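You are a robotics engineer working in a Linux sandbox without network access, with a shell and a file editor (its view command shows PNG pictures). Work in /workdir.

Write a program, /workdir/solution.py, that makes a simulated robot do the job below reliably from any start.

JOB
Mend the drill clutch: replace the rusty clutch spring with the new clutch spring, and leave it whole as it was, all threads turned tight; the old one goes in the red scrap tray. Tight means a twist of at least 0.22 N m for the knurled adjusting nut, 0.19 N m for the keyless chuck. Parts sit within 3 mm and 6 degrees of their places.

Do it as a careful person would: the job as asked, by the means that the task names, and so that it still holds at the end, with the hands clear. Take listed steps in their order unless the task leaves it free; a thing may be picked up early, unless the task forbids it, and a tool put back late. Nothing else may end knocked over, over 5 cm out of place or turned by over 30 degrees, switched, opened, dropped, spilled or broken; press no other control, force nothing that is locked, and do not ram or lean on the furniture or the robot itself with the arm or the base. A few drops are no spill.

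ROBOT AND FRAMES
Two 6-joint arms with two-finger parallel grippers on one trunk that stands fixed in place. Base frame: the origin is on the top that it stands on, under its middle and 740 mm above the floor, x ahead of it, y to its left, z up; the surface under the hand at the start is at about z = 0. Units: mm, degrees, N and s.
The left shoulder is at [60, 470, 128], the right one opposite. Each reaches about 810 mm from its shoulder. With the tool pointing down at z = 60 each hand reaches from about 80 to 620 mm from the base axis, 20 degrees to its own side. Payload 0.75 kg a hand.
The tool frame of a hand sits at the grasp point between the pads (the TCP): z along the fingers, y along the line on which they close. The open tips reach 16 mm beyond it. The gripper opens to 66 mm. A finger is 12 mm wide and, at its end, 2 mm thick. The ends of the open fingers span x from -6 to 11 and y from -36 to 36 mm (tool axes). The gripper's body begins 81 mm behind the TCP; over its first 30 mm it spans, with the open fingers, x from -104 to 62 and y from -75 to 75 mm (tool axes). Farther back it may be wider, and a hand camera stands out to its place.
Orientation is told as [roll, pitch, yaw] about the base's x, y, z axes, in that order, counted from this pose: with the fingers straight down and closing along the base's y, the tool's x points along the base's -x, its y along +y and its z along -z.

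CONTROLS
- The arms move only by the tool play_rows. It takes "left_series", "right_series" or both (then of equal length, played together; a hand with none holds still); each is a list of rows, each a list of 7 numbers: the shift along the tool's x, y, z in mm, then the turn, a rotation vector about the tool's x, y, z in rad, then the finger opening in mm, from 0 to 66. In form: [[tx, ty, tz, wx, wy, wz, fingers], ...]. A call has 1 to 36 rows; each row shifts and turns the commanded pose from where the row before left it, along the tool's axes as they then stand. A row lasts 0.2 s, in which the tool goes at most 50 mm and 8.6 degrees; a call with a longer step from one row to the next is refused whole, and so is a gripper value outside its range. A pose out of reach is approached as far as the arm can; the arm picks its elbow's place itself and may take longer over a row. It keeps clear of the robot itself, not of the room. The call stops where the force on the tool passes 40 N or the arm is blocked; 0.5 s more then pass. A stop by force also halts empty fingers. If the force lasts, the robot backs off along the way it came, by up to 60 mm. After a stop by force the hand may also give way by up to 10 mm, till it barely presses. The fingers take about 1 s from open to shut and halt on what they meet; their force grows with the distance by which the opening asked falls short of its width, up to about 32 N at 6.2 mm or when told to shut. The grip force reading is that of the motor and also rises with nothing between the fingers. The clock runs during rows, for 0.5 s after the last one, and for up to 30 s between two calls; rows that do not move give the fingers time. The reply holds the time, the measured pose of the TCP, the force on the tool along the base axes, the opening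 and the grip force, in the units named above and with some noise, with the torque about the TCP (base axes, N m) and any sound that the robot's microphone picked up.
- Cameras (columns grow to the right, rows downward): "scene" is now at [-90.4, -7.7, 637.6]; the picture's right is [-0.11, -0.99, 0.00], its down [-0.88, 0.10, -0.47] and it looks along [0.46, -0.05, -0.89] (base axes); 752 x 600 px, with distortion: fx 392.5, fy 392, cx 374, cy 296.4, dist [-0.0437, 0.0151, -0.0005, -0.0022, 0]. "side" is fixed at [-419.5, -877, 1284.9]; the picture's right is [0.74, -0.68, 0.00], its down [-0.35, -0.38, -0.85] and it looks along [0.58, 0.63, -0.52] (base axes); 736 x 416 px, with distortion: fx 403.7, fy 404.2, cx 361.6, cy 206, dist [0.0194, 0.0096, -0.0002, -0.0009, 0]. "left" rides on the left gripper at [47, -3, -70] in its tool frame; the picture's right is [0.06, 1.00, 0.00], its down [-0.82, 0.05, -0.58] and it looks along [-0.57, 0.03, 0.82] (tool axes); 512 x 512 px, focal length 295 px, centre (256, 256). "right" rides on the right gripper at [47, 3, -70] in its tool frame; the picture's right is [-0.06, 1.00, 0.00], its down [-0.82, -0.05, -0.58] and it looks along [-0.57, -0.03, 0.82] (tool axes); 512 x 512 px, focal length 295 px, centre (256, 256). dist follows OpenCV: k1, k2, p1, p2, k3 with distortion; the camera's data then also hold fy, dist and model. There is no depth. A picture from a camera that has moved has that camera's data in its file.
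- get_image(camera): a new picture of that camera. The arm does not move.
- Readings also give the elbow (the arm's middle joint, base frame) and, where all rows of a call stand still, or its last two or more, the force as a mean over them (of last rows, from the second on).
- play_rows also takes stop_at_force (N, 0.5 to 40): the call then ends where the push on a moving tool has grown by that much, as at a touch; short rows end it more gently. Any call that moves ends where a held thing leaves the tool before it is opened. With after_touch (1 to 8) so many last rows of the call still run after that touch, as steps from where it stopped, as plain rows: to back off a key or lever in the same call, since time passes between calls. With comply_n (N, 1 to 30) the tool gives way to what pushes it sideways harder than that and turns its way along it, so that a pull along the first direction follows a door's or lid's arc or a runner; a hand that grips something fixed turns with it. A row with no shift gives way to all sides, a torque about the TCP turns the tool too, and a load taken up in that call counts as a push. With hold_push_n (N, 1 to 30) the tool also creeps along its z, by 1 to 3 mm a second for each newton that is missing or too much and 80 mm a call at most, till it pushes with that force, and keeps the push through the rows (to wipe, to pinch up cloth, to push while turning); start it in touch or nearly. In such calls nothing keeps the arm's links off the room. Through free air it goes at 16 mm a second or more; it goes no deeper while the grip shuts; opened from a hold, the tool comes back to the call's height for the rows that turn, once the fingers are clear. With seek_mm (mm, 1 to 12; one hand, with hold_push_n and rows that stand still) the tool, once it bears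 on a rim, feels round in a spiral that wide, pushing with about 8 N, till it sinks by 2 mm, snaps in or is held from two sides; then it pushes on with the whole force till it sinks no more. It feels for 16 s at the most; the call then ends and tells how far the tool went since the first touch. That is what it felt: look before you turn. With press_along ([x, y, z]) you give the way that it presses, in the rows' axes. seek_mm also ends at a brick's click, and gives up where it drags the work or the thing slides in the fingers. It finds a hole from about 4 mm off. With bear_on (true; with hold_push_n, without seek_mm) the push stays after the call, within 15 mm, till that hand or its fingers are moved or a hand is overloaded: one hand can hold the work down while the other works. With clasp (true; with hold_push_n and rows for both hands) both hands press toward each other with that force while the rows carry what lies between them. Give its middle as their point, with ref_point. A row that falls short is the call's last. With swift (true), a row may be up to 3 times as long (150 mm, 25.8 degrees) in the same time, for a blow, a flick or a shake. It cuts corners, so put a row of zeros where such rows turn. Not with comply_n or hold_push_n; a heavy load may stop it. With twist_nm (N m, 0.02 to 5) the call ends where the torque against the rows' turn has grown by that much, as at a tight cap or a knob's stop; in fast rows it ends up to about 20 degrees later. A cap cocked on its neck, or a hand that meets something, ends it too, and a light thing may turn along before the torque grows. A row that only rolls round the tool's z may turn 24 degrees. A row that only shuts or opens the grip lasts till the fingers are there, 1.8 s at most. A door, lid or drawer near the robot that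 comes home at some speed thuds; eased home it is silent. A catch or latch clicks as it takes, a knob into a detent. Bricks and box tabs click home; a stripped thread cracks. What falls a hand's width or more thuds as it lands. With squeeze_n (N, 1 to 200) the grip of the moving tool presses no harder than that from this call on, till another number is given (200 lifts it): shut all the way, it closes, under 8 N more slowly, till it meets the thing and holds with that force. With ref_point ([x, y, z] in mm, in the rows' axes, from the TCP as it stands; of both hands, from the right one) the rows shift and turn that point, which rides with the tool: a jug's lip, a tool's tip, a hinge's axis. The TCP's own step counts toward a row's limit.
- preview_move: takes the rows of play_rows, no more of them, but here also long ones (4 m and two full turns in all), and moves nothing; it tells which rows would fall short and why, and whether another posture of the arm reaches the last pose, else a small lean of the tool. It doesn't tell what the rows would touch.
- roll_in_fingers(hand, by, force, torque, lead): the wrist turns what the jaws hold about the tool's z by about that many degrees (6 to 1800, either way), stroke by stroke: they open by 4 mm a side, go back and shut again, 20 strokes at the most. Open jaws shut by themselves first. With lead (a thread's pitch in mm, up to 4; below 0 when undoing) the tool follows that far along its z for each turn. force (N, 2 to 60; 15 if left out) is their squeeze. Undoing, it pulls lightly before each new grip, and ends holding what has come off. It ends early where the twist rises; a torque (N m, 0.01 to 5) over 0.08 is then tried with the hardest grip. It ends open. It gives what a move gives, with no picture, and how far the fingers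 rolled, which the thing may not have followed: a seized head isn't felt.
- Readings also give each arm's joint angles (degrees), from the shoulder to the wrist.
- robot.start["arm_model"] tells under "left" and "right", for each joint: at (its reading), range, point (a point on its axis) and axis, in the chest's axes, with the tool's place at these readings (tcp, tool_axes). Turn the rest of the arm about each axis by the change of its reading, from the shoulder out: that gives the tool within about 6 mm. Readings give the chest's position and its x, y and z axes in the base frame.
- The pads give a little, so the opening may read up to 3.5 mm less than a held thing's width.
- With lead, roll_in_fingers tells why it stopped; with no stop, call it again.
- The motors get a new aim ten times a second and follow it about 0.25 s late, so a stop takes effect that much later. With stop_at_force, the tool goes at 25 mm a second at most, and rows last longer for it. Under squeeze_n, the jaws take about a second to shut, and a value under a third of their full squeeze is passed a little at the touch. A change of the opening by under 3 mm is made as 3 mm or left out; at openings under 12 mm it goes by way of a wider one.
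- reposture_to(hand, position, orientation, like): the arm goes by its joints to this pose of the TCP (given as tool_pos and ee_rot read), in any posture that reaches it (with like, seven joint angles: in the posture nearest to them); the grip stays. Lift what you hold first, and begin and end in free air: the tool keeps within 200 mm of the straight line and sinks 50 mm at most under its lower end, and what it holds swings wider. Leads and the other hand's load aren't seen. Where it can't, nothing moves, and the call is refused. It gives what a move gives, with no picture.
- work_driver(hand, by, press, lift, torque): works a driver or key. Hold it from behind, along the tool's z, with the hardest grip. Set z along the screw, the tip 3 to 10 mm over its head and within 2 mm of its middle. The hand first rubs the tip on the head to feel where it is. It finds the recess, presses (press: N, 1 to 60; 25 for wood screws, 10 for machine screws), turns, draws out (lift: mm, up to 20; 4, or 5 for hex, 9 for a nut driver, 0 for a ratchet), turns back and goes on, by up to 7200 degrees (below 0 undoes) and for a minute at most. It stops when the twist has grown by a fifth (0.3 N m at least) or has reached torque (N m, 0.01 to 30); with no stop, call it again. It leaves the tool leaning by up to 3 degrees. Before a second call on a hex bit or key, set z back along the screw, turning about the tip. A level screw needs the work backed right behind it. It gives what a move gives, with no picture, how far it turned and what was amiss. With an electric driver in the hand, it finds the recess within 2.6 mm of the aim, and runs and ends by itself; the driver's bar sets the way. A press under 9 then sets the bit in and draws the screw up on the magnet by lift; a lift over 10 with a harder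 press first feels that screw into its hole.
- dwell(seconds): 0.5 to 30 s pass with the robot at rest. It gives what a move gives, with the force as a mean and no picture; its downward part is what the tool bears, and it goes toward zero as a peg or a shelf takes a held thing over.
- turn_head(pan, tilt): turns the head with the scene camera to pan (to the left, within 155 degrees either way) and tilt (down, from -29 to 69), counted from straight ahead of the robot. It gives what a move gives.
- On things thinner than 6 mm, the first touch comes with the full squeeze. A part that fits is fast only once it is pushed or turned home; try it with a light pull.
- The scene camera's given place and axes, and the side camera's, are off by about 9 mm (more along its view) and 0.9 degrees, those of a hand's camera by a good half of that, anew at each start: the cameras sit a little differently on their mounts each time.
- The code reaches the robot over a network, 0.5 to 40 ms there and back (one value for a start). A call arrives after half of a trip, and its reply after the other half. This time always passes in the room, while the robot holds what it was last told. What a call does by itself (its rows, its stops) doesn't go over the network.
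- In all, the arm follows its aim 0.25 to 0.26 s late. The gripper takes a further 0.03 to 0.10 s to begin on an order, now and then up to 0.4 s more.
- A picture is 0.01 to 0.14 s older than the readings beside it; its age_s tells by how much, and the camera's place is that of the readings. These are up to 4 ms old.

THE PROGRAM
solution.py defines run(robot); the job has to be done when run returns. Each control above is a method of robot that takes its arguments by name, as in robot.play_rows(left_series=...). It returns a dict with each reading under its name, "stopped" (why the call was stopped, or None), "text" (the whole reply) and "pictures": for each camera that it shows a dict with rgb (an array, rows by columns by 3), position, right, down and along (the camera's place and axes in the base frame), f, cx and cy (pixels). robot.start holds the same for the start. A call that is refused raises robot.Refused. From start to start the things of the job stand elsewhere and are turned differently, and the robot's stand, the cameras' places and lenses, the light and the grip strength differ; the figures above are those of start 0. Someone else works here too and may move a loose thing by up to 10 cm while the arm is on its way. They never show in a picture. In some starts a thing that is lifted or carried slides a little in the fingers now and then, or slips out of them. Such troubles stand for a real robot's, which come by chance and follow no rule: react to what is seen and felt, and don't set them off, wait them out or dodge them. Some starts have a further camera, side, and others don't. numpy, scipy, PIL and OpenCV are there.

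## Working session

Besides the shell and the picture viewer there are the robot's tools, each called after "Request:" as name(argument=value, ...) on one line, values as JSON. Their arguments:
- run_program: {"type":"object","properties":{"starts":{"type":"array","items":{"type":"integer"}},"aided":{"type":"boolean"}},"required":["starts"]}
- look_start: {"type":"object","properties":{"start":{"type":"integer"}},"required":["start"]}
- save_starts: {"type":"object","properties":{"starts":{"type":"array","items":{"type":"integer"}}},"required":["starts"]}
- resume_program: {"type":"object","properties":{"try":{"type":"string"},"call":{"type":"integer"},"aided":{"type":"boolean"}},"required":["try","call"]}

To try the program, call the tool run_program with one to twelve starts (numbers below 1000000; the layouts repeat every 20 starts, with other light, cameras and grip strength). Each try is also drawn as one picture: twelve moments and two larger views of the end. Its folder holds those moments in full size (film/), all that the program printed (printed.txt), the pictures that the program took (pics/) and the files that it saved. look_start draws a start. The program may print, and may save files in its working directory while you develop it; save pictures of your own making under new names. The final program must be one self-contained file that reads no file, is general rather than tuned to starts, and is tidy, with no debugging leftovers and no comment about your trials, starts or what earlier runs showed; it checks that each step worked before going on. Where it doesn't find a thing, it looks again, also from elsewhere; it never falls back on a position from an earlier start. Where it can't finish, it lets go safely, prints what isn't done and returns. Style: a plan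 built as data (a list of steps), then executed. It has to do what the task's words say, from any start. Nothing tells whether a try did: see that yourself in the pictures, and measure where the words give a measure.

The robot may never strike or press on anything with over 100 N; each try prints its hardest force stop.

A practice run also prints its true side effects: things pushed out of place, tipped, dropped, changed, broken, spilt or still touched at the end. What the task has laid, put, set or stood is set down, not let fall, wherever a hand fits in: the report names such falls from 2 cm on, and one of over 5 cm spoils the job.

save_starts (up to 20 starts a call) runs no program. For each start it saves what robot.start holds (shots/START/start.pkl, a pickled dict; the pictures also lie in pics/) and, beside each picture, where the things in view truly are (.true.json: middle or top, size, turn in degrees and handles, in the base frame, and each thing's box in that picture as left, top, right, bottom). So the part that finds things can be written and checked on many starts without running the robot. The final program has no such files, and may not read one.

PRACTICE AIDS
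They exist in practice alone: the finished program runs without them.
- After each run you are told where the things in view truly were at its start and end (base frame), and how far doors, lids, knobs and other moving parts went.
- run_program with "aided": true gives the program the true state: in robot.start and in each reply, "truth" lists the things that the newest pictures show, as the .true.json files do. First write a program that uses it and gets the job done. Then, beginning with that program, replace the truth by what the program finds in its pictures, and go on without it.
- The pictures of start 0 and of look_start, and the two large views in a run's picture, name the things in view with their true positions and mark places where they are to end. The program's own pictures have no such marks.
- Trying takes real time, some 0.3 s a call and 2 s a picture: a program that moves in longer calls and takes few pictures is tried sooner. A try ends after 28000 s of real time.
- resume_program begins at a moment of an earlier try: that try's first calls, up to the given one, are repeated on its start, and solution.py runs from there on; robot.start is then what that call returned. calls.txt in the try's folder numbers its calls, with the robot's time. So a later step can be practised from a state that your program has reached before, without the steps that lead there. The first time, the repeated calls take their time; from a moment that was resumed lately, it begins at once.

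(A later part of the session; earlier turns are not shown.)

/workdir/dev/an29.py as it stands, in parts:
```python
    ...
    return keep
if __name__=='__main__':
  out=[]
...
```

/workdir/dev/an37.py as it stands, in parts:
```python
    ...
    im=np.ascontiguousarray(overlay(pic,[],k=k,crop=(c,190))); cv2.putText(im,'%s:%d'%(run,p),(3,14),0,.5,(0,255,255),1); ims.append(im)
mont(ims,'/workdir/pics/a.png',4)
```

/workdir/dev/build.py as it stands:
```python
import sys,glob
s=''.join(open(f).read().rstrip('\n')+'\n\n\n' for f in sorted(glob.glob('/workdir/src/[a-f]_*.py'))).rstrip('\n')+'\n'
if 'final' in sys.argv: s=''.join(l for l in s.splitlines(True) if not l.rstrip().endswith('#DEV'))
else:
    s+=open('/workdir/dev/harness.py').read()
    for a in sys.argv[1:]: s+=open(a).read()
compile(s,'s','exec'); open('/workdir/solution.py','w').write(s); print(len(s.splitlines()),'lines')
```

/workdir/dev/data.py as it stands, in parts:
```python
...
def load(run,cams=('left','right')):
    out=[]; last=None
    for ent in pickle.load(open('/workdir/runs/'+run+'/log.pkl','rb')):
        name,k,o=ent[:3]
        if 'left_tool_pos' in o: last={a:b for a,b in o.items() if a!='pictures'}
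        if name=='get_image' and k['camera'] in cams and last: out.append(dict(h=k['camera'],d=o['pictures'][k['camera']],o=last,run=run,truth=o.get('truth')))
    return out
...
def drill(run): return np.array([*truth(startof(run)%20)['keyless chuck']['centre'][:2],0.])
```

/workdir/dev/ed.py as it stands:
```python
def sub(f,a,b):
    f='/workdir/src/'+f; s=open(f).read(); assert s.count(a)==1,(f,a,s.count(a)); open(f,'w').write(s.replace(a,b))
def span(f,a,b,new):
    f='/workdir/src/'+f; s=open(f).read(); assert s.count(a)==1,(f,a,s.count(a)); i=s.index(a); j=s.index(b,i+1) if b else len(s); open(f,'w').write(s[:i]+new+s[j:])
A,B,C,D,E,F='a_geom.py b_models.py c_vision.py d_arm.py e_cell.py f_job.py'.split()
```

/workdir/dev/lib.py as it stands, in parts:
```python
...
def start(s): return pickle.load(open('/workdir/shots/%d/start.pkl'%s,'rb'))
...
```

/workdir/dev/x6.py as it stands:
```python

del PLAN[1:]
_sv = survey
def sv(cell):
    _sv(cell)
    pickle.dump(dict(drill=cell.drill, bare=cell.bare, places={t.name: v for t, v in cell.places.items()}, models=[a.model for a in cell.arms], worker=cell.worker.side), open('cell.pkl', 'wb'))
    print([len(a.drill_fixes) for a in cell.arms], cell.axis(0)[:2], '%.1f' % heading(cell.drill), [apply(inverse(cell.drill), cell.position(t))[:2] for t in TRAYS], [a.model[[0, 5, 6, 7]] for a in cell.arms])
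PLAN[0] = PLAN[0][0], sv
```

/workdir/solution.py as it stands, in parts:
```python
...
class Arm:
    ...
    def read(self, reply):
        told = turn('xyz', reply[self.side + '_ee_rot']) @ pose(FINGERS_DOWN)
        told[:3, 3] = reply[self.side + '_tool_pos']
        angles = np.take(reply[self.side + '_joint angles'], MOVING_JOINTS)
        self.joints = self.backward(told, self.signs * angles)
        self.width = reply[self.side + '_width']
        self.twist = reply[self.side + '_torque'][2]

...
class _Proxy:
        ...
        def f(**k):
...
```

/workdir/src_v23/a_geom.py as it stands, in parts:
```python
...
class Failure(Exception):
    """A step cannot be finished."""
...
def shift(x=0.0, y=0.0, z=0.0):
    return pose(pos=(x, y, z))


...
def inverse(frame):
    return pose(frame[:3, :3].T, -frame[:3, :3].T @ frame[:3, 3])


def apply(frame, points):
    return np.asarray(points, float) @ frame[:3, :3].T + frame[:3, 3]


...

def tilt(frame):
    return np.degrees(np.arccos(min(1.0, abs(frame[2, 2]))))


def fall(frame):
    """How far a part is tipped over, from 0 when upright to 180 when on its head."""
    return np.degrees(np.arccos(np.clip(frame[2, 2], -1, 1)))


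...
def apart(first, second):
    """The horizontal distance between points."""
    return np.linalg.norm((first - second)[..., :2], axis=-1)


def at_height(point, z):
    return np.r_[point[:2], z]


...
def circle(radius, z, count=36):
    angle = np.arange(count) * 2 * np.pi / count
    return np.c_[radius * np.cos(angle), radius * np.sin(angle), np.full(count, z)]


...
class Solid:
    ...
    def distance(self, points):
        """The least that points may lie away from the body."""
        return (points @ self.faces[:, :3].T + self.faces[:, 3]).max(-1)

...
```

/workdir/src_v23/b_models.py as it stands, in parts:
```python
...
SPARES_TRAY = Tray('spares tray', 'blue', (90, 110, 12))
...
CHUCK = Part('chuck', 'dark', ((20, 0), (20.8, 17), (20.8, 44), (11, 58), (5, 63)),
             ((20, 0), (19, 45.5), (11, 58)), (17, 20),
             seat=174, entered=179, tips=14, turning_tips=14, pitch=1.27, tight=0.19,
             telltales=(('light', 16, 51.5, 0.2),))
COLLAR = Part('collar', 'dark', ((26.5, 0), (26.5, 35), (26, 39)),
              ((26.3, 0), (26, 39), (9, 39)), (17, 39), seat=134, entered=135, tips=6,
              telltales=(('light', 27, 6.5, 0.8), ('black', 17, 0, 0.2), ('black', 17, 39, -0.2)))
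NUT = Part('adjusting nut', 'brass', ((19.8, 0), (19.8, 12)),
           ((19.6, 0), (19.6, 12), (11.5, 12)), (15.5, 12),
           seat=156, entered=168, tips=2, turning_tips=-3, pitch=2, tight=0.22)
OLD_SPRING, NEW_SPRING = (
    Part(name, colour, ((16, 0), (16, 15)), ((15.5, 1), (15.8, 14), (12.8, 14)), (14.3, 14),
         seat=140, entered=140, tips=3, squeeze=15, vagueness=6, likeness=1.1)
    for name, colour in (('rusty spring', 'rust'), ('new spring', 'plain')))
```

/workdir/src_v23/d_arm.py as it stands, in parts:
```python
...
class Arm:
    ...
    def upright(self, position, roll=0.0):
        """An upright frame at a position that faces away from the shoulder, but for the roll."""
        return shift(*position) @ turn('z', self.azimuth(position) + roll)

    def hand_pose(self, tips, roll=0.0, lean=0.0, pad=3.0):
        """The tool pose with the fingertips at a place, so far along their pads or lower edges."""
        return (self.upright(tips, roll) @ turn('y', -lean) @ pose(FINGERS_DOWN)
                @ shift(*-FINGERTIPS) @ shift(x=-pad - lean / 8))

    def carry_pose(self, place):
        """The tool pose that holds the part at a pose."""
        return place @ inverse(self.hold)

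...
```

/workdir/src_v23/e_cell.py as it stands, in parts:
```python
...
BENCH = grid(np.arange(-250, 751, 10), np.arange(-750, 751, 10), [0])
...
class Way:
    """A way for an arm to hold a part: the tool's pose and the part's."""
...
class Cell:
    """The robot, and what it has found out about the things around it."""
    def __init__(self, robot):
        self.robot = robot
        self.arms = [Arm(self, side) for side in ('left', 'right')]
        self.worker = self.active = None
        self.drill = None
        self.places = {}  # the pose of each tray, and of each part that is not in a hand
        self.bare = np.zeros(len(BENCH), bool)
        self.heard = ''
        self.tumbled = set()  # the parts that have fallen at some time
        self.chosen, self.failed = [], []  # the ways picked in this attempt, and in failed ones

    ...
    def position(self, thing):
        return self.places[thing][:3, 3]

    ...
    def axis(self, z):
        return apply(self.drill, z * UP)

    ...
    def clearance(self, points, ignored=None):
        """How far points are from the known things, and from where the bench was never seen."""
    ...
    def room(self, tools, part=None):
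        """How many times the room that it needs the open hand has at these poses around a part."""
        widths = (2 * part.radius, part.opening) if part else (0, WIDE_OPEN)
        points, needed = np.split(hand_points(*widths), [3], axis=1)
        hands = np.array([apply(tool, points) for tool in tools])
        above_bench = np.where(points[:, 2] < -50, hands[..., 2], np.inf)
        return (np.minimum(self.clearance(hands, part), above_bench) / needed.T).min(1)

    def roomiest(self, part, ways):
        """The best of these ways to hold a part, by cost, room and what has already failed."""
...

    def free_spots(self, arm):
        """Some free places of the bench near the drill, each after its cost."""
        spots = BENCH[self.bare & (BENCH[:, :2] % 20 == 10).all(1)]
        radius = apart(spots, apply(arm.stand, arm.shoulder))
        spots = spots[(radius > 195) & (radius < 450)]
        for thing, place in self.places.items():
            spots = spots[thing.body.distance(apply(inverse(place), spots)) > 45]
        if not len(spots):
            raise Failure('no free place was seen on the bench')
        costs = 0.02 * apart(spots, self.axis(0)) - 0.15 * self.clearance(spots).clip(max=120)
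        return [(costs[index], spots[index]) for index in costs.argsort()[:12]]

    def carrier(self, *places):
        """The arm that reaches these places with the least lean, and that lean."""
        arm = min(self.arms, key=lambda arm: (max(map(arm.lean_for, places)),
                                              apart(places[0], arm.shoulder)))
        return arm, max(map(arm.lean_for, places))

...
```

Request:
run_program(starts=[20,21,22,23,24,25,26,27,28,29], aided=true)

```text
start 20: the program ran to its end; ended at 0 s after 0 calls; force stops 0; side effects: none; picture: runs/040_start20/film.png
truly, at the start (base frame, mm): clutch spring middle [145.0, 151.0, 12.0], turned -62.0 degrees; clutch collar middle [230.0, 0.0, 154.0], turned -90.0 degrees; keyless chuck middle [230.0, 0.0, 206.0], turned -90.0 degrees; red scrap tray top [240.0, -200.0, 4.0], turned -90.0 degrees; leaflet middle [473.0, 371.0, 133.0], turned -79.0 degrees; scrap tray middle [240.0, -200.0, 13.0], turned -90.0 degrees
truly, at the end (base frame, mm): clutch spring middle [145.0, 151.0, 12.0], turned -62.0 degrees; clutch collar middle [230.0, 0.0, 154.0], turned -90.0 degrees; keyless chuck middle [230.0, 0.0, 206.0], turned -90.0 degrees; red scrap tray top [240.0, -200.0, 4.0], turned -90.0 degrees; leaflet middle [473.0, 371.0, 133.0], turned -79.0 degrees; scrap tray middle [240.0, -200.0, 13.0], turned -90.0 degrees
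Traceback (most recent call last):
  File "solution.py", line 1803, in run
    try: _run(_Proxy(robot))
         ~~~~^^^^^^^^^^^^^^^
  File "solution.py", line 1750, in run
    perform(cell, *step)
    ~~~~~~~^^^^^^^^^^^^^
  File "solution.py", line 1736, in perform
    return step(cell, *arguments)
  File "solution.py", line 1817, in sv
    print([len(a.drill_fixes) for a in cell.arms], cell.axis(0)[:2], '%.1f' % heading(cell.drill), [apply(inverse(cell.drill), cell.position(t))[:2] for t in TRAYS], [a.model[[0, 5, 6, 7]] for a in cell.arms])
                                                                                                                                                              ^^^^^
NameError: name 'TRAYS' is not defined

clock 0 calls 0 pics 0 cpu 2

start 21: the program ran to its end; ended at 0 s after 0 calls; force stops 0; side effects: none; picture: runs/040_start21/film.png
truly, at the start (base frame, mm): clutch spring middle [220.0, 87.0, 12.0], turned -72.0 degrees; clutch collar middle [280.0, -100.0, 154.0], turned -90.0 degrees; keyless chuck middle [280.0, -100.0, 206.0], turned -90.0 degrees; red scrap tray top [290.0, -300.0, 4.0], turned -90.0 degrees; scrap tray middle [290.0, -300.0, 13.0], turned -90.0 degrees
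truly, at the end (base frame, mm): clutch spring middle [220.0, 87.0, 12.0], turned -72.0 degrees; clutch collar middle [280.0, -100.0, 154.0], turned -90.0 degrees; keyless chuck middle [280.0, -100.0, 206.0], turned -90.0 degrees; red scrap tray top [290.0, -300.0, 4.0], turned -90.0 degrees; scrap tray middle [290.0, -300.0, 13.0], turned -90.0 degrees
Traceback (most recent call last):
  File "solution.py", line 1803, in run
    try: _run(_Proxy(robot))
         ~~~~^^^^^^^^^^^^^^^
  File "solution.py", line 1750, in run
    perform(cell, *step)
    ~~~~~~~^^^^^^^^^^^^^
  File "solution.py", line 1736, in perform
    return step(cell, *arguments)
  File "solution.py", line 1817, in sv
    print([len(a.drill_fixes) for a in cell.arms], cell.axis(0)[:2], '%.1f' % heading(cell.drill), [apply(inverse(cell.drill), cell.position(t))[:2] for t in TRAYS], [a.model[[0, 5, 6, 7]] for a in cell.arms])
                                                                                                                                                              ^^^^^
NameError: name 'TRAYS' is not defined

clock 0 calls 0 pics 0 cpu 2

start 22: the program ran to its end; ended at 0 s after 0 calls; force stops 0; side effects: none; picture: runs/040_start22/film.png
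truly, at the start (base frame, mm): clutch spring middle [220.0, 258.0, 12.0], turned -108.0 degrees; clutch collar middle [180.0, 100.0, 154.0], turned -90.0 degrees; keyless chuck middle [180.0, 100.0, 206.0], turned -90.0 degrees; red scrap tray top [190.0, -100.0, 4.0], turned -90.0 degrees; leaflet middle [454.0, 416.0, 133.0], turned -91.0 degrees; spares tray middle [220.0, 258.0, 6.0], turned -108.0 degrees
truly, at the end (base frame, mm): clutch spring middle [220.0, 258.0, 12.0], turned -108.0 degrees; clutch collar middle [180.0, 100.0, 154.0], turned -90.0 degrees; keyless chuck middle [180.0, 100.0, 206.0], turned -90.0 degrees; red scrap tray top [190.0, -100.0, 4.0], turned -90.0 degrees; leaflet middle [454.0, 416.0, 133.0], turned -91.0 degrees; spares tray middle [220.0, 258.0, 6.0], turned -108.0 degrees
Traceback (most recent call last):
  File "solution.py", line 1803, in run
    try: _run(_Proxy(robot))
         ~~~~^^^^^^^^^^^^^^^
  File "solution.py", line 1750, in run
    perform(cell, *step)
    ~~~~~~~^^^^^^^^^^^^^
  File "solution.py", line 1736, in perform
    return step(cell, *arguments)
  File "solution.py", line 1817, in sv
    print([len(a.drill_fixes) for a in cell.arms], cell.axis(0)[:2], '%.1f' % heading(cell.drill), [apply(inverse(cell.drill), cell.position(t))[:2] for t in TRAYS], [a.model[[0, 5, 6, 7]] for a in cell.arms])
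                                                                                                                                                              ^^^^^
NameError: name 'TRAYS' is not defined

clock 0 calls 0 pics 0 cpu 2

start 23: the program ran to its end; ended at 5 s after 3 calls; force stops 0; side effects: none; picture: runs/040_start23/film.png
truly, at the start (base frame, mm): clutch spring middle [162.0, 99.0, 12.0], turned -98.0 degrees; clutch collar middle [180.0, -50.0, 154.0], turned -90.0 degrees; keyless chuck middle [180.0, -50.0, 206.0], turned -90.0 degrees; red scrap tray top [190.0, -250.0, 4.0], turned -90.0 degrees; scrap tray middle [190.0, -250.0, 13.0], turned -90.0 degrees; leaflet middle [523.0, 180.0, 133.0], turned -83.0 degrees
truly, at the end (base frame, mm): clutch spring middle [162.0, 99.0, 12.0], turned -98.0 degrees; clutch collar middle [180.0, -50.0, 154.0], turned -90.0 degrees; keyless chuck middle [180.0, -50.0, 206.0], turned -90.0 degrees; spares tray middle [162.0, 99.0, 6.0], turned -98.0 degrees; scrap tray middle [190.0, -250.0, 13.0], turned -90.0 degrees; leaflet middle [523.0, 180.0, 133.0], turned -83.0 degrees
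Traceback (most recent call last):
  File "solution.py", line 1803, in run
    try: _run(_Proxy(robot))
         ~~~~^^^^^^^^^^^^^^^
  File "solution.py", line 1750, in run
    perform(cell, *step)
    ~~~~~~~^^^^^^^^^^^^^
  File "solution.py", line 1736, in perform
    return step(cell, *arguments)
  File "solution.py", line 1815, in sv
    _sv(cell)
    ~~~^^^^^^
  File "solution.py", line 1576, in survey
    for picture in cell.overviews():
                   ~~~~~~~~~~~~~~^^
  File "solution.py", line 1131, in overviews
    yield arm.look()
          ~~~~~~~~^^
  File "solution.py", line 1782, in _look2
    p = _look(self); c = self.cell; _ST['cell'] = c
  File "solution.py", line 768, in look
    self.learn_fingers(picture)
    ~~~~~~~~~~~~~~~~~~^^^^^^^^^
  File "solution.py", line 793, in learn_fingers
    fix = fit_camera(picture, curves, self.mount, (40, 28, 18, 10, 5, 3), (4, 0.01))
  File "solution.py", line 504, in fit_camera
    slope *= picture.focal[0] / local[:, 2:]
             ~~~~~~~~~~~~~^^^
TypeError: 'float' object is not subscriptable

clock 5.4 calls 3 pics 1 cpu 3

start 24: the program ran to its end; ended at 0 s after 0 calls; force stops 0; side effects: none; picture: runs/040_start24/film.png
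truly, at the start (base frame, mm): clutch spring middle [240.0, 191.0, 12.0], turned -65.0 degrees; clutch collar middle [280.0, 0.0, 154.0], turned -90.0 degrees; keyless chuck middle [280.0, 0.0, 206.0], turned -90.0 degrees; red scrap tray top [290.0, -200.0, 4.0], turned -90.0 degrees; leaflet middle [482.0, 367.0, 133.0], turned -91.0 degrees; scrap tray middle [290.0, -200.0, 13.0], turned -90.0 degrees; spares tray middle [240.0, 191.0, 6.0], turned -65.0 degrees
truly, at the end (base frame, mm): clutch spring middle [240.0, 191.0, 12.0], turned -65.0 degrees; clutch collar middle [280.0, 0.0, 154.0], turned -90.0 degrees; keyless chuck middle [280.0, 0.0, 206.0], turned -90.0 degrees; red scrap tray top [290.0, -200.0, 4.0], turned -90.0 degrees; leaflet middle [482.0, 367.0, 133.0], turned -91.0 degrees; scrap tray middle [290.0, -200.0, 13.0], turned -90.0 degrees; spares tray middle [240.0, 191.0, 6.0], turned -65.0 degrees
Traceback (most recent call last):
  File "solution.py", line 1803, in run
    try: _run(_Proxy(robot))
         ~~~~^^^^^^^^^^^^^^^
  File "solution.py", line 1750, in run
    perform(cell, *step)
    ~~~~~~~^^^^^^^^^^^^^
  File "solution.py", line 1736, in perform
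    return step(cell, *arguments)
  File "solution.py", line 1817, in sv
    print([len(a.drill_fixes) for a in cell.arms], cell.axis(0)[:2], '%.1f' % heading(cell.drill), [apply(inverse(cell.drill), cell.position(t))[:2] for t in TRAYS], [a.model[[0, 5, 6, 7]] for a in cell.arms])
                                                                                                                                                              ^^^^^
NameError: name 'TRAYS' is not defined

clock 0 calls 0 pics 0 cpu 1

start 25: the program ran to its end; ended at 0 s after 0 calls; force stops 0; side effects: none; picture: runs/040_start25/film.png
truly, at the start (base frame, mm): clutch spring middle [246.0, 335.0, 12.0], turned -105.0 degrees; clutch collar middle [180.0, 100.0, 154.0], turned -90.0 degrees; keyless chuck middle [180.0, 100.0, 206.0], turned -90.0 degrees; red scrap tray top [190.0, -100.0, 4.0], turned -90.0 degrees; leaflet middle [458.0, 399.0, 133.0], turned -95.0 degrees; spares tray middle [246.0, 335.0, 6.0], turned -105.0 degrees
truly, at the end (base frame, mm): clutch spring middle [246.0, 335.0, 12.0], turned -105.0 degrees; clutch collar middle [180.0, 100.0, 154.0], turned -90.0 degrees; keyless chuck middle [180.0, 100.0, 206.0], turned -90.0 degrees; red scrap tray top [190.0, -100.0, 4.0], turned -90.0 degrees; leaflet middle [458.0, 399.0, 133.0], turned -95.0 degrees; spares tray middle [246.0, 335.0, 6.0], turned -105.0 degrees
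Traceback (most recent call last):
  File "solution.py", line 1803, in run
    try: _run(_Proxy(robot))
         ~~~~^^^^^^^^^^^^^^^
  File "solution.py", line 1750, in run
    perform(cell, *step)
    ~~~~~~~^^^^^^^^^^^^^
  File "solution.py", line 1736, in perform
    return step(cell, *arguments)
  File "solution.py", line 1817, in sv
    print([len(a.drill_fixes) for a in cell.arms], cell.axis(0)[:2], '%.1f' % heading(cell.drill), [apply(inverse(cell.drill), cell.position(t))[:2] for t in TRAYS], [a.model[[0, 5, 6, 7]] for a in cell.arms])
                                                                                                                                                              ^^^^^
NameError: name 'TRAYS' is not defined

clock 0 calls 0 pics 0 cpu 2

start 26: the program ran to its end; ended at 0 s after 0 calls; force stops 0; side effects: none; picture: runs/040_start26/film.png
truly, at the start (base frame, mm): clutch spring middle [128.0, 177.0, 12.0], turned -117.0 degrees; clutch collar middle [130.0, -50.0, 154.0], turned -90.0 degrees; keyless chuck middle [130.0, -50.0, 206.0], turned -90.0 degrees; red scrap tray top [140.0, -250.0, 4.0], turned -90.0 degrees; leaflet middle [408.0, 240.0, 133.0], turned -106.0 degrees; scrap tray middle [140.0, -250.0, 13.0], turned -90.0 degrees
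truly, at the end (base frame, mm): clutch spring middle [128.0, 177.0, 12.0], turned -117.0 degrees; clutch collar middle [130.0, -50.0, 154.0], turned -90.0 degrees; keyless chuck middle [130.0, -50.0, 206.0], turned -90.0 degrees; red scrap tray top [140.0, -250.0, 4.0], turned -90.0 degrees; leaflet middle [408.0, 240.0, 133.0], turned -106.0 degrees; scrap tray middle [140.0, -250.0, 13.0], turned -90.0 degrees
Traceback (most recent call last):
  File "solution.py", line 1803, in run
    try: _run(_Proxy(robot))
         ~~~~^^^^^^^^^^^^^^^
  File "solution.py", line 1750, in run
    perform(cell, *step)
    ~~~~~~~^^^^^^^^^^^^^
  File "solution.py", line 1736, in perform
    return step(cell, *arguments)
  File "solution.py", line 1817, in sv
    print([len(a.drill_fixes) for a in cell.arms], cell.axis(0)[:2], '%.1f' % heading(cell.drill), [apply(inverse(cell.drill), cell.position(t))[:2] for t in TRAYS], [a.model[[0, 5, 6, 7]] for a in cell.arms])
                                                                                                                                                              ^^^^^
NameError: name 'TRAYS' is not defined

clock 0 calls 0 pics 0 cpu 2

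start 27: the program ran to its end; ended at 0 s after 0 calls; force stops 0; side effects: none; picture: runs/040_start27/film.png
truly, at the start (base frame, mm): clutch spring middle [275.0, 213.0, 12.0], turned -60.0 degrees; clutch collar middle [180.0, 50.0, 154.0], turned -90.0 degrees; keyless chuck middle [180.0, 50.0, 206.0], turned -90.0 degrees; red scrap tray top [190.0, -150.0, 4.0], turned -90.0 degrees; leaflet middle [511.0, 344.0, 133.0], turned -101.0 degrees; spares tray middle [275.0, 213.0, 6.0], turned -60.0 degrees
truly, at the end (base frame, mm): clutch spring middle [275.0, 213.0, 12.0], turned -60.0 degrees; clutch collar middle [180.0, 50.0, 154.0], turned -90.0 degrees; keyless chuck middle [180.0, 50.0, 206.0], turned -90.0 degrees; red scrap tray top [190.0, -150.0, 4.0], turned -90.0 degrees; leaflet middle [511.0, 344.0, 133.0], turned -101.0 degrees; spares tray middle [275.0, 213.0, 6.0], turned -60.0 degrees
Traceback (most recent call last):
  File "solution.py", line 1803, in run
    try: _run(_Proxy(robot))
         ~~~~^^^^^^^^^^^^^^^
  File "solution.py", line 1750, in run
    perform(cell, *step)
    ~~~~~~~^^^^^^^^^^^^^
  File "solution.py", line 1736, in perform
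    return step(cell, *arguments)
  File "solution.py", line 1817, in sv
    print([len(a.drill_fixes) for a in cell.arms], cell.axis(0)[:2], '%.1f' % heading(cell.drill), [apply(inverse(cell.drill), cell.position(t))[:2] for t in TRAYS], [a.model[[0, 5, 6, 7]] for a in cell.arms])
                                                                                                                                                              ^^^^^
NameError: name 'TRAYS' is not defined

clock 0 calls 0 pics 0 cpu 2

start 28: the program ran to its end; ended at 0 s after 0 calls; force stops 0; side effects: none; picture: runs/040_start28/film.png
truly, at the start (base frame, mm): clutch spring middle [407.0, 96.0, 12.0], turned -115.0 degrees; clutch collar middle [280.0, -100.0, 154.0], turned -90.0 degrees; keyless chuck middle [280.0, -100.0, 206.0], turned -90.0 degrees; red scrap tray top [290.0, -300.0, 4.0], turned -90.0 degrees; scrap tray middle [290.0, -300.0, 13.0], turned -90.0 degrees
truly, at the end (base frame, mm): clutch spring middle [407.0, 96.0, 12.0], turned -115.0 degrees; clutch collar middle [280.0, -100.0, 154.0], turned -90.0 degrees; keyless chuck middle [280.0, -100.0, 206.0], turned -90.0 degrees; red scrap tray top [290.0, -300.0, 4.0], turned -90.0 degrees; scrap tray middle [290.0, -300.0, 13.0], turned -90.0 degrees
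Traceback (most recent call last):
  File "solution.py", line 1803, in run
    try: _run(_Proxy(robot))
         ~~~~^^^^^^^^^^^^^^^
  File "solution.py", line 1750, in run
    perform(cell, *step)
    ~~~~~~~^^^^^^^^^^^^^
  File "solution.py", line 1736, in perform
    return step(cell, *arguments)
  File "solution.py", line 1817, in sv
    print([len(a.drill_fixes) for a in cell.arms], cell.axis(0)[:2], '%.1f' % heading(cell.drill), [apply(inverse(cell.drill), cell.position(t))[:2] for t in TRAYS], [a.model[[0, 5, 6, 7]] for a in cell.arms])
                                                                                                                                                              ^^^^^
NameError: name 'TRAYS' is not defined

clock 0 calls 0 pics 0 cpu 1

start 29: the program ran to its end; ended at 0 s after 0 calls; force stops 0; side effects: none; picture: runs/040_start29/film.png
truly, at the start (base frame, mm): clutch spring middle [151.0, 64.0, 12.0], turned -75.0 degrees; clutch collar middle [180.0, -100.0, 154.0], turned -90.0 degrees; keyless chuck middle [180.0, -100.0, 206.0], turned -90.0 degrees; red scrap tray top [190.0, -300.0, 4.0], turned -90.0 degrees; leaflet middle [412.0, 230.0, 133.0], turned -87.0 degrees; scrap tray middle [190.0, -300.0, 13.0], turned -90.0 degrees
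truly, at the end (base frame, mm): clutch spring middle [151.0, 64.0, 12.0], turned -75.0 degrees; clutch collar middle [180.0, -100.0, 154.0], turned -90.0 degrees; keyless chuck middle [180.0, -100.0, 206.0], turned -90.0 degrees; red scrap tray top [190.0, -300.0, 4.0], turned -90.0 degrees; leaflet middle [412.0, 230.0, 133.0], turned -87.0 degrees; scrap tray middle [190.0, -300.0, 13.0], turned -90.0 degrees
Traceback (most recent call last):
  File "solution.py", line 1803, in run
    try: _run(_Proxy(robot))
         ~~~~^^^^^^^^^^^^^^^
  File "solution.py", line 1750, in run
    perform(cell, *step)
    ~~~~~~~^^^^^^^^^^^^^
  File "solution.py", line 1736, in perform
    return step(cell, *arguments)
  File "solution.py", line 1817, in sv
    print([len(a.drill_fixes) for a in cell.arms], cell.axis(0)[:2], '%.1f' % heading(cell.drill), [apply(inverse(cell.drill), cell.position(t))[:2] for t in TRAYS], [a.model[[0, 5, 6, 7]] for a in cell.arms])
                                                                                                                                                              ^^^^^
NameError: name 'TRAYS' is not defined

clock 0 calls 0 pics 0 cpu 2
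```

```bash
cd /workdir; cp src_v23/*.py src/; cd src && PYTHONPATH=/workdir/dev python3 ../dev/e40.py && cd .. && python3 dev/build.py dev/x6.py; cat > dev/names.py <<'E'
"""undefined / unused global names and long lines in solution.py"""
import ast,builtins,sys,re
src=open('/workdir/solution.py').read(); tree=ast.parse(src)
import symtable
top=symtable.symtable(src,'s','exec'); defined={s.get_name() for s in top.get_symbols() if s.is_assigned() or s.is_imported()}
used=set()
def walk(t):
    for s in t.get_symbols():
        if s.is_referenced() and (s.is_global() or t is top): used.add(s.get_name())
    for c in t.get_children(): walk(c)
walk(top)
print('undefined',used-defined-set(dir(builtins)),'unused',defined-used)
attrs={n.attr for n in ast.walk(tree) if isinstance(n,ast.Attribute) and isinstance(n.ctx,ast.Load)}
meths={f.name for c in ast.walk(tree) if isinstance(c,ast.ClassDef) for f in c.body if isinstance(f,ast.FunctionDef)}
stored={n.attr for n in ast.walk(tree) if isinstance(n,ast.Attribute) and isinstance(n.ctx,ast.Store)}
print('unused attrs',(meths|stored)-attrs)
fields={f.target.id for c in ast.walk(tree) if isinstance(c,ast.ClassDef) for f in c.body if isinstance(f,ast.AnnAssign)}
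own={n.attr for n in ast.walk(tree) if isinstance(n,ast.Attribute) and isinstance(n.value,ast.Name) and n.value.id in('self','cell','arm','part','picture','way','tray','fix','other','seeker')}
print('unknown attrs',own-meths-stored-fields)
if 'long' in sys.argv: print('long',[i+1 for i,l in enumerate(src.splitlines()) if len(l)>100])
E
python3 dev/names.py
```

```text
1823 lines
undefined {'self', 'part'} unused {'tilt'}
unused attrs {'base', '__getattr__', '__init__', '__post_init__', 'active'}
unknown attrs set()
```

Request:
run_program(starts=[20,21,22,23,24,25,26,27,28,29], aided=true)

```text
start 20: the program ran to its end; ended at 35 s after 27 calls; force stops 0; side effects: none; picture: runs/041_start20/film.png
truly, at the start (base frame, mm): clutch spring middle [145.0, 151.0, 12.0], turned -62.0 degrees; clutch collar middle [230.0, 0.0, 154.0], turned -90.0 degrees; keyless chuck middle [230.0, 0.0, 206.0], turned -90.0 degrees; red scrap tray top [240.0, -200.0, 4.0], turned -90.0 degrees; leaflet middle [473.0, 371.0, 133.0], turned -79.0 degrees; scrap tray middle [240.0, -200.0, 13.0], turned -90.0 degrees
truly, at the end (base frame, mm): clutch spring middle [145.0, 151.0, 12.0], turned -62.0 degrees; clutch collar middle [230.0, 0.0, 154.0], turned -90.0 degrees; keyless chuck middle [230.0, 0.0, 206.0], turned -90.0 degrees; red scrap tray top [240.0, -200.0, 4.0], turned -90.0 degrees; leaflet middle [473.0, 371.0, 133.0], turned -79.0 degrees; scrap tray middle [240.0, -200.0, 13.0], turned -90.0 degrees
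[4, 4] [234.3  -0.3] 0.5 [array([  12.9, -198.4]), array([-85.3, 151.2])] [array([ 0.7, -0.6,  0.1,  0.7]), array([ 0.9, -2.9,  9.7, -2.9])]
The new spring is in, the drill is whole and tight, and the old spring is scrapped.
clock 35.3 calls 27 pics 12 cpu 6

start 21: the program ran to its end; ended at 40 s after 28 calls; force stops 0; side effects: none; picture: runs/041_start21/film.png
truly, at the start (base frame, mm): clutch spring middle [220.0, 87.0, 12.0], turned -72.0 degrees; clutch collar middle [280.0, -100.0, 154.0], turned -90.0 degrees; keyless chuck middle [280.0, -100.0, 206.0], turned -90.0 degrees; red scrap tray top [290.0, -300.0, 4.0], turned -90.0 degrees; scrap tray middle [290.0, -300.0, 13.0], turned -90.0 degrees
truly, at the end (base frame, mm): clutch spring middle [220.0, 87.0, 12.0], turned -72.0 degrees; clutch collar middle [280.0, -100.0, 154.0], turned -90.0 degrees; keyless chuck middle [280.0, -100.0, 206.0], turned -90.0 degrees; red scrap tray top [290.0, -300.0, 4.0], turned -90.0 degrees; scrap tray middle [290.0, -300.0, 13.0], turned -90.0 degrees
[3, 5] [ 265.2 -109.3] -1.6 [array([  11.3, -202. ]), array([-59.7, 188.2])] [array([-2. ,  2.4,  7.7,  2.8]), array([ -1.6,  -1.5, -32.6,  -8.6])]
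The new spring is in, the drill is whole and tight, and the old spring is scrapped.
clock 39.5 calls 28 pics 12 cpu 6

start 22: the program ran to its end; ended at 37 s after 27 calls; force stops 0; side effects: none; picture: runs/041_start22/film.png
truly, at the start (base frame, mm): clutch spring middle [220.0, 258.0, 12.0], turned -108.0 degrees; clutch collar middle [180.0, 100.0, 154.0], turned -90.0 degrees; keyless chuck middle [180.0, 100.0, 206.0], turned -90.0 degrees; red scrap tray top [190.0, -100.0, 4.0], turned -90.0 degrees; leaflet middle [454.0, 416.0, 133.0], turned -91.0 degrees; spares tray middle [220.0, 258.0, 6.0], turned -108.0 degrees
truly, at the end (base frame, mm): clutch spring middle [220.0, 258.0, 12.0], turned -108.0 degrees; clutch collar middle [180.0, 100.0, 154.0], turned -90.0 degrees; keyless chuck middle [180.0, 100.0, 206.0], turned -90.0 degrees; red scrap tray top [190.0, -100.0, 4.0], turned -90.0 degrees; leaflet middle [454.0, 416.0, 133.0], turned -91.0 degrees; spares tray middle [220.0, 258.0, 6.0], turned -108.0 degrees
[5, 3] [164.8 108.8] -2.8 [array([  10., -201.]), array([ 37.7, 155.7])] [array([-5.8,  4. ,  4.2,  8.1]), array([ -2.4,   0.5, -39.8,  11.2])]
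The new spring is in, the drill is whole and tight, and the old spring is scrapped.
clock 36.6 calls 27 pics 12 cpu 6

start 23: the program ran to its end; ended at 40 s after 28 calls; force stops 0; side effects: none; picture: runs/041_start23/film.png
truly, at the start (base frame, mm): clutch spring middle [162.0, 99.0, 12.0], turned -98.0 degrees; clutch collar middle [180.0, -50.0, 154.0], turned -90.0 degrees; keyless chuck middle [180.0, -50.0, 206.0], turned -90.0 degrees; red scrap tray top [190.0, -250.0, 4.0], turned -90.0 degrees; scrap tray middle [190.0, -250.0, 13.0], turned -90.0 degrees; leaflet middle [523.0, 180.0, 133.0], turned -83.0 degrees
truly, at the end (base frame, mm): clutch spring middle [162.0, 99.0, 12.0], turned -98.0 degrees; clutch collar middle [180.0, -50.0, 154.0], turned -90.0 degrees; keyless chuck middle [180.0, -50.0, 206.0], turned -90.0 degrees; red scrap tray top [190.0, -250.0, 4.0], turned -90.0 degrees; scrap tray middle [190.0, -250.0, 13.0], turned -90.0 degrees; leaflet middle [523.0, 180.0, 133.0], turned -83.0 degrees
[3, 4] [175.2 -47.4] -1.9 [array([   8.9, -201.5]), array([-17.5, 149.7])] [array([-1.8,  1.6,  1.6,  7.2]), array([ -1.5,   0.4, -15.8,   8. ])]
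The new spring is in, the drill is whole and tight, and the old spring is scrapped.
clock 39.9 calls 28 pics 12 cpu 6

start 24: the program ran to its end; ended at 37 s after 27 calls; force stops 0; side effects: none; picture: runs/041_start24/film.png
truly, at the start (base frame, mm): clutch spring middle [240.0, 191.0, 12.0], turned -65.0 degrees; clutch collar middle [280.0, 0.0, 154.0], turned -90.0 degrees; keyless chuck middle [280.0, 0.0, 206.0], turned -90.0 degrees; red scrap tray top [290.0, -200.0, 4.0], turned -90.0 degrees; leaflet middle [482.0, 367.0, 133.0], turned -91.0 degrees; scrap tray middle [290.0, -200.0, 13.0], turned -90.0 degrees; spares tray middle [240.0, 191.0, 6.0], turned -65.0 degrees
truly, at the end (base frame, mm): clutch spring middle [240.0, 191.0, 12.0], turned -65.0 degrees; clutch collar middle [280.0, 0.0, 154.0], turned -90.0 degrees; keyless chuck middle [280.0, 0.0, 206.0], turned -90.0 degrees; red scrap tray top [290.0, -200.0, 4.0], turned -90.0 degrees; leaflet middle [482.0, 367.0, 133.0], turned -91.0 degrees; scrap tray middle [290.0, -200.0, 13.0], turned -90.0 degrees; spares tray middle [240.0, 191.0, 6.0], turned -65.0 degrees
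[3, 3] [283.3  -0.8] 0.7 [array([  11.9, -199.7]), array([-38.9, 191.3])] [array([ 0.8, -0.8, -2.5,  1.6]), array([ 1.9, -1.5, 11.7, -1.7])]
The new spring is in, the drill is whole and tight, and the old spring is scrapped.
clock 36.7 calls 27 pics 12 cpu 6

start 25: the program ran to its end; ended at 37 s after 27 calls; force stops 0; side effects: none; picture: runs/041_start25/film.png
truly, at the start (base frame, mm): clutch spring middle [246.0, 335.0, 12.0], turned -105.0 degrees; clutch collar middle [180.0, 100.0, 154.0], turned -90.0 degrees; keyless chuck middle [180.0, 100.0, 206.0], turned -90.0 degrees; red scrap tray top [190.0, -100.0, 4.0], turned -90.0 degrees; leaflet middle [458.0, 399.0, 133.0], turned -95.0 degrees; spares tray middle [246.0, 335.0, 6.0], turned -105.0 degrees
truly, at the end (base frame, mm): clutch spring middle [246.0, 335.0, 12.0], turned -105.0 degrees; clutch collar middle [180.0, 100.0, 154.0], turned -90.0 degrees; keyless chuck middle [180.0, 100.0, 206.0], turned -90.0 degrees; red scrap tray top [190.0, -100.0, 4.0], turned -90.0 degrees; leaflet middle [458.0, 399.0, 133.0], turned -95.0 degrees; spares tray middle [246.0, 335.0, 6.0], turned -105.0 degrees
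[5, 3] [182.6  90.2] 1.0 [array([   9. , -203.4]), array([ 66.4, 237.2])] [array([ 1.4, -1. ,  1.3, -7.3]), array([  0.7,  -1.2,  13.7, -14.8])]
The new spring is in, the drill is whole and tight, and the old spring is scrapped.
clock 36.8 calls 27 pics 12 cpu 6

start 26: the program ran to its end; ended at 42 s after 28 calls; force stops 0; side effects: none; picture: runs/041_start26/film.png
truly, at the start (base frame, mm): clutch spring middle [128.0, 177.0, 12.0], turned -117.0 degrees; clutch collar middle [130.0, -50.0, 154.0], turned -90.0 degrees; keyless chuck middle [130.0, -50.0, 206.0], turned -90.0 degrees; red scrap tray top [140.0, -250.0, 4.0], turned -90.0 degrees; leaflet middle [408.0, 240.0, 133.0], turned -106.0 degrees; scrap tray middle [140.0, -250.0, 13.0], turned -90.0 degrees
truly, at the end (base frame, mm): clutch spring middle [128.0, 177.0, 12.0], turned -117.0 degrees; clutch collar middle [130.0, -50.0, 154.0], turned -90.0 degrees; keyless chuck middle [130.0, -50.0, 206.0], turned -90.0 degrees; red scrap tray top [140.0, -250.0, 4.0], turned -90.0 degrees; leaflet middle [408.0, 240.0, 133.0], turned -106.0 degrees; scrap tray middle [140.0, -250.0, 13.0], turned -90.0 degrees
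[3, 4] [128.2 -51. ] -1.4 [array([  10.2, -201.2]), array([ -1. , 226.2])] [array([ 1. , -0.1,  6.8,  3.4]), array([ -3.3,   0.3, -17.3,  -5.5])]
The new spring is in, the drill is whole and tight, and the old spring is scrapped.
clock 41.7 calls 28 pics 12 cpu 6

start 27: the program ran to its end; ended at 37 s after 27 calls; force stops 0; side effects: none; picture: runs/041_start27/film.png
truly, at the start (base frame, mm): clutch spring middle [275.0, 213.0, 12.0], turned -60.0 degrees; clutch collar middle [180.0, 50.0, 154.0], turned -90.0 degrees; keyless chuck middle [180.0, 50.0, 206.0], turned -90.0 degrees; red scrap tray top [190.0, -150.0, 4.0], turned -90.0 degrees; leaflet middle [511.0, 344.0, 133.0], turned -101.0 degrees; spares tray middle [275.0, 213.0, 6.0], turned -60.0 degrees
truly, at the end (base frame, mm): clutch spring middle [275.0, 213.0, 12.0], turned -60.0 degrees; clutch collar middle [180.0, 50.0, 154.0], turned -90.0 degrees; keyless chuck middle [180.0, 50.0, 206.0], turned -90.0 degrees; red scrap tray top [190.0, -150.0, 4.0], turned -90.0 degrees; leaflet middle [511.0, 344.0, 133.0], turned -101.0 degrees; spares tray middle [275.0, 213.0, 6.0], turned -60.0 degrees; scrap tray middle [190.0, -150.0, 13.0], turned -90.0 degrees
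[5, 3] [193.7  50.7] 2.7 [array([  10.5, -200.7]), array([ 94.5, 164.6])] [array([ 2.8, -2.5, -8.2, -2.1]), array([ 1.5, -3.7, 26.5, -7.7])]
The new spring is in, the drill is whole and tight, and the old spring is scrapped.
clock 37.2 calls 27 pics 12 cpu 6

start 28: the program ran to its end; ended at 40 s after 28 calls; force stops 0; side effects: none; picture: runs/041_start28/film.png
truly, at the start (base frame, mm): clutch spring middle [407.0, 96.0, 12.0], turned -115.0 degrees; clutch collar middle [280.0, -100.0, 154.0], turned -90.0 degrees; keyless chuck middle [280.0, -100.0, 206.0], turned -90.0 degrees; red scrap tray top [290.0, -300.0, 4.0], turned -90.0 degrees; scrap tray middle [290.0, -300.0, 13.0], turned -90.0 degrees
truly, at the end (base frame, mm): clutch spring middle [407.0, 96.0, 12.0], turned -115.0 degrees; clutch collar middle [280.0, -100.0, 154.0], turned -90.0 degrees; keyless chuck middle [280.0, -100.0, 206.0], turned -90.0 degrees; red scrap tray top [290.0, -300.0, 4.0], turned -90.0 degrees; scrap tray middle [290.0, -300.0, 13.0], turned -90.0 degrees
[3, 5] [ 290.6 -102.4] 0.7 [array([  12. , -200.8]), array([127.2, 195.9])] [array([ 1.6, -0.8,  1. ,  3.1]), array([ 3. ,  0.9, 13.6, -4.1])]
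The new spring is in, the drill is whole and tight, and the old spring is scrapped.
clock 39.9 calls 28 pics 12 cpu 6

start 29: the program ran to its end; ended at 41 s after 28 calls; force stops 0; side effects: none; picture: runs/041_start29/film.png
truly, at the start (base frame, mm): clutch spring middle [151.0, 64.0, 12.0], turned -75.0 degrees; clutch collar middle [180.0, -100.0, 154.0], turned -90.0 degrees; keyless chuck middle [180.0, -100.0, 206.0], turned -90.0 degrees; red scrap tray top [190.0, -300.0, 4.0], turned -90.0 degrees; leaflet middle [412.0, 230.0, 133.0], turned -87.0 degrees; scrap tray middle [190.0, -300.0, 13.0], turned -90.0 degrees
truly, at the end (base frame, mm): clutch spring middle [151.0, 64.0, 12.0], turned -75.0 degrees; clutch collar middle [180.0, -100.0, 154.0], turned -90.0 degrees; keyless chuck middle [180.0, -100.0, 206.0], turned -90.0 degrees; red scrap tray top [190.0, -300.0, 4.0], turned -90.0 degrees; scrap tray middle [190.0, -300.0, 13.0], turned -90.0 degrees; leaflet middle [412.0, 230.0, 133.0], turned -87.0 degrees
[3, 5] [ 172.5 -110. ] -2.1 [array([  10.2, -200.9]), array([-29.5, 164.9])] [array([-1.4,  1.9, 11.3, -3.2]), array([ -3.2,   3.5, -29.2,  -9.1])]
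The new spring is in, the drill is whole and tight, and the old spring is scrapped.
clock 40.7 calls 28 pics 12 cpu 6
```

```bash
cd /workdir/dev; cat > e41.py <<'E'
from ed import *
span(E,"    def free_spots(","    def carrier(",'''    def free_spots(self, arm):
        """Some free places of the bench, each after its cost: roomy, handy and near the drill."""
        spots = BENCH[self.bare & (BENCH[:, :2] % 20 == 10).all(1)]
        radius, from_mast = apart(spots, arm.foot), apply(inverse(arm.base), spots)
        spots = spots[(radius > 195) & (radius < 450)
                      & (from_mast[:, 0] > 10) & (apart(from_mast, 0) > 190)]
        for thing, place in self.places.items():
            spots = spots[thing.body.distance(apply(inverse(place), spots)) > 45]
        if not len(spots):
            raise Failure('no free place was seen on the bench')
        costs = (0.02 * apart(spots, self.axis(0)) + 0.03 * np.abs(apart(spots, arm.foot) - 320)
                 - 0.15 * self.clearance(spots).clip(max=120))
        return [(costs[index], spots[index]) for index in costs.argsort()[:12]]

''')
sub(E,"        self.worker = self.active = None\n        self.drill = None\n","        self.drill = self.worker = None\n")
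span(A,"def tilt(frame):","def fall(","")
E
python3 e41.py; cat > an41.py <<'E'
from lib import *
def load_cell(run):
    d=pickle.load(open('/workdir/runs/%s/cell.pkl'%run,'rb')); s=int(run.split('start')[1])
    class R: start=start(s)
    c=Cell(R); c.drill=d['drill']; c.bare=d['bare']
    for t in TRAYS: c.places[t]=d['places'][t.name]
    for a,m in zip(c.arms,d['models']): a.model=m
    c.worker=c.arms[d['worker']=='right']
    c.places[NEW_SPRING]=shift(*at_height(c.position(SPARES_TRAY),4))
    return c
if __name__=='__main__':
  ims=[]
  for run in sorted(os.path.basename(p) for p in glob.glob('/workdir/runs/%s_*'%sys.argv[1])):
    c=load_cell(run); im=cv2.resize((c.bare.reshape(101,151)[::-1,::-1]*120+60).astype(np.uint8),None,fx=2.5,fy=2.5,interpolation=0); im=cv2.cvtColor(im,cv2.COLOR_GRAY2BGR)
    P=lambda p:(int((755-p[1])/4),int((755-p[0])/4))
    arm=c.worker; out=[]
    for part in CHUCK,COLLAR,NUT:
        arm.part=part; arm.hold=inverse(arm.hand_pose(c.axis(part.tips)))@arm.upright(c.axis(0))
        ways=[]
        for (cost,spot),roll in product(c.free_spots(arm),range(-90,91,30)):
            place=arm.upright(spot,roll); ways.append(Way(cost+.05*abs(roll),arm,arm.carry_pose(place),place))
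        w=c.roomiest(part,ways); room=c.room([w.tool],part)[0]; c.places[part]=w.place; cv2.circle(im,P(w.place[:3,3]),6,(0,0,255),-1); out.append((int(apart(w.place[:3,3],arm.foot)),round(float(room),1)))
    for a in c.arms: cv2.circle(im,P(a.foot),12,(255,0,0),2)
    cv2.circle(im,P(c.axis(0)),6,(0,255,255),-1); cv2.putText(im,run[4:],(5,20),0,.6,(255,255,255),2)
    print(run,arm.side,out); ims.append(im)
  while len(ims)%4: ims.append(im*0)
  cv2.imwrite('/workdir/pics/a.png',np.vstack([np.hstack(ims[i:i+4]) for i in range(0,len(ims),4)]))
E
python3 an41.py 041
```

```text
041_start20 right [(282, 3.9), (311, 7.5), (423, 5.7)]
041_start21 right [(314, 3.3), (324, 7.5), (447, 7.1)]
041_start22 left [(278, 4.1), (323, 3.2), (208, 3.3)]
041_start23 right [(274, 4.9), (361, 7.5), (327, 6.7)]
041_start24 right [(304, 3.0), (309, 7.5), (446, 5.8)]
041_start25 left [(234, 6.4), (308, 4.2), (210, 2.4)]
041_start26 right [(325, 8.3), (310, 7.2), (309, 4.6)]
041_start27 left [(278, 4.8), (241, 3.3), (304, 3.4)]
041_start28 right [(286, 4.1), (316, 7.5), (447, 7.1)]
041_start29 right [(361, 7.0), (269, 5.8), (320, 6.6)]
```

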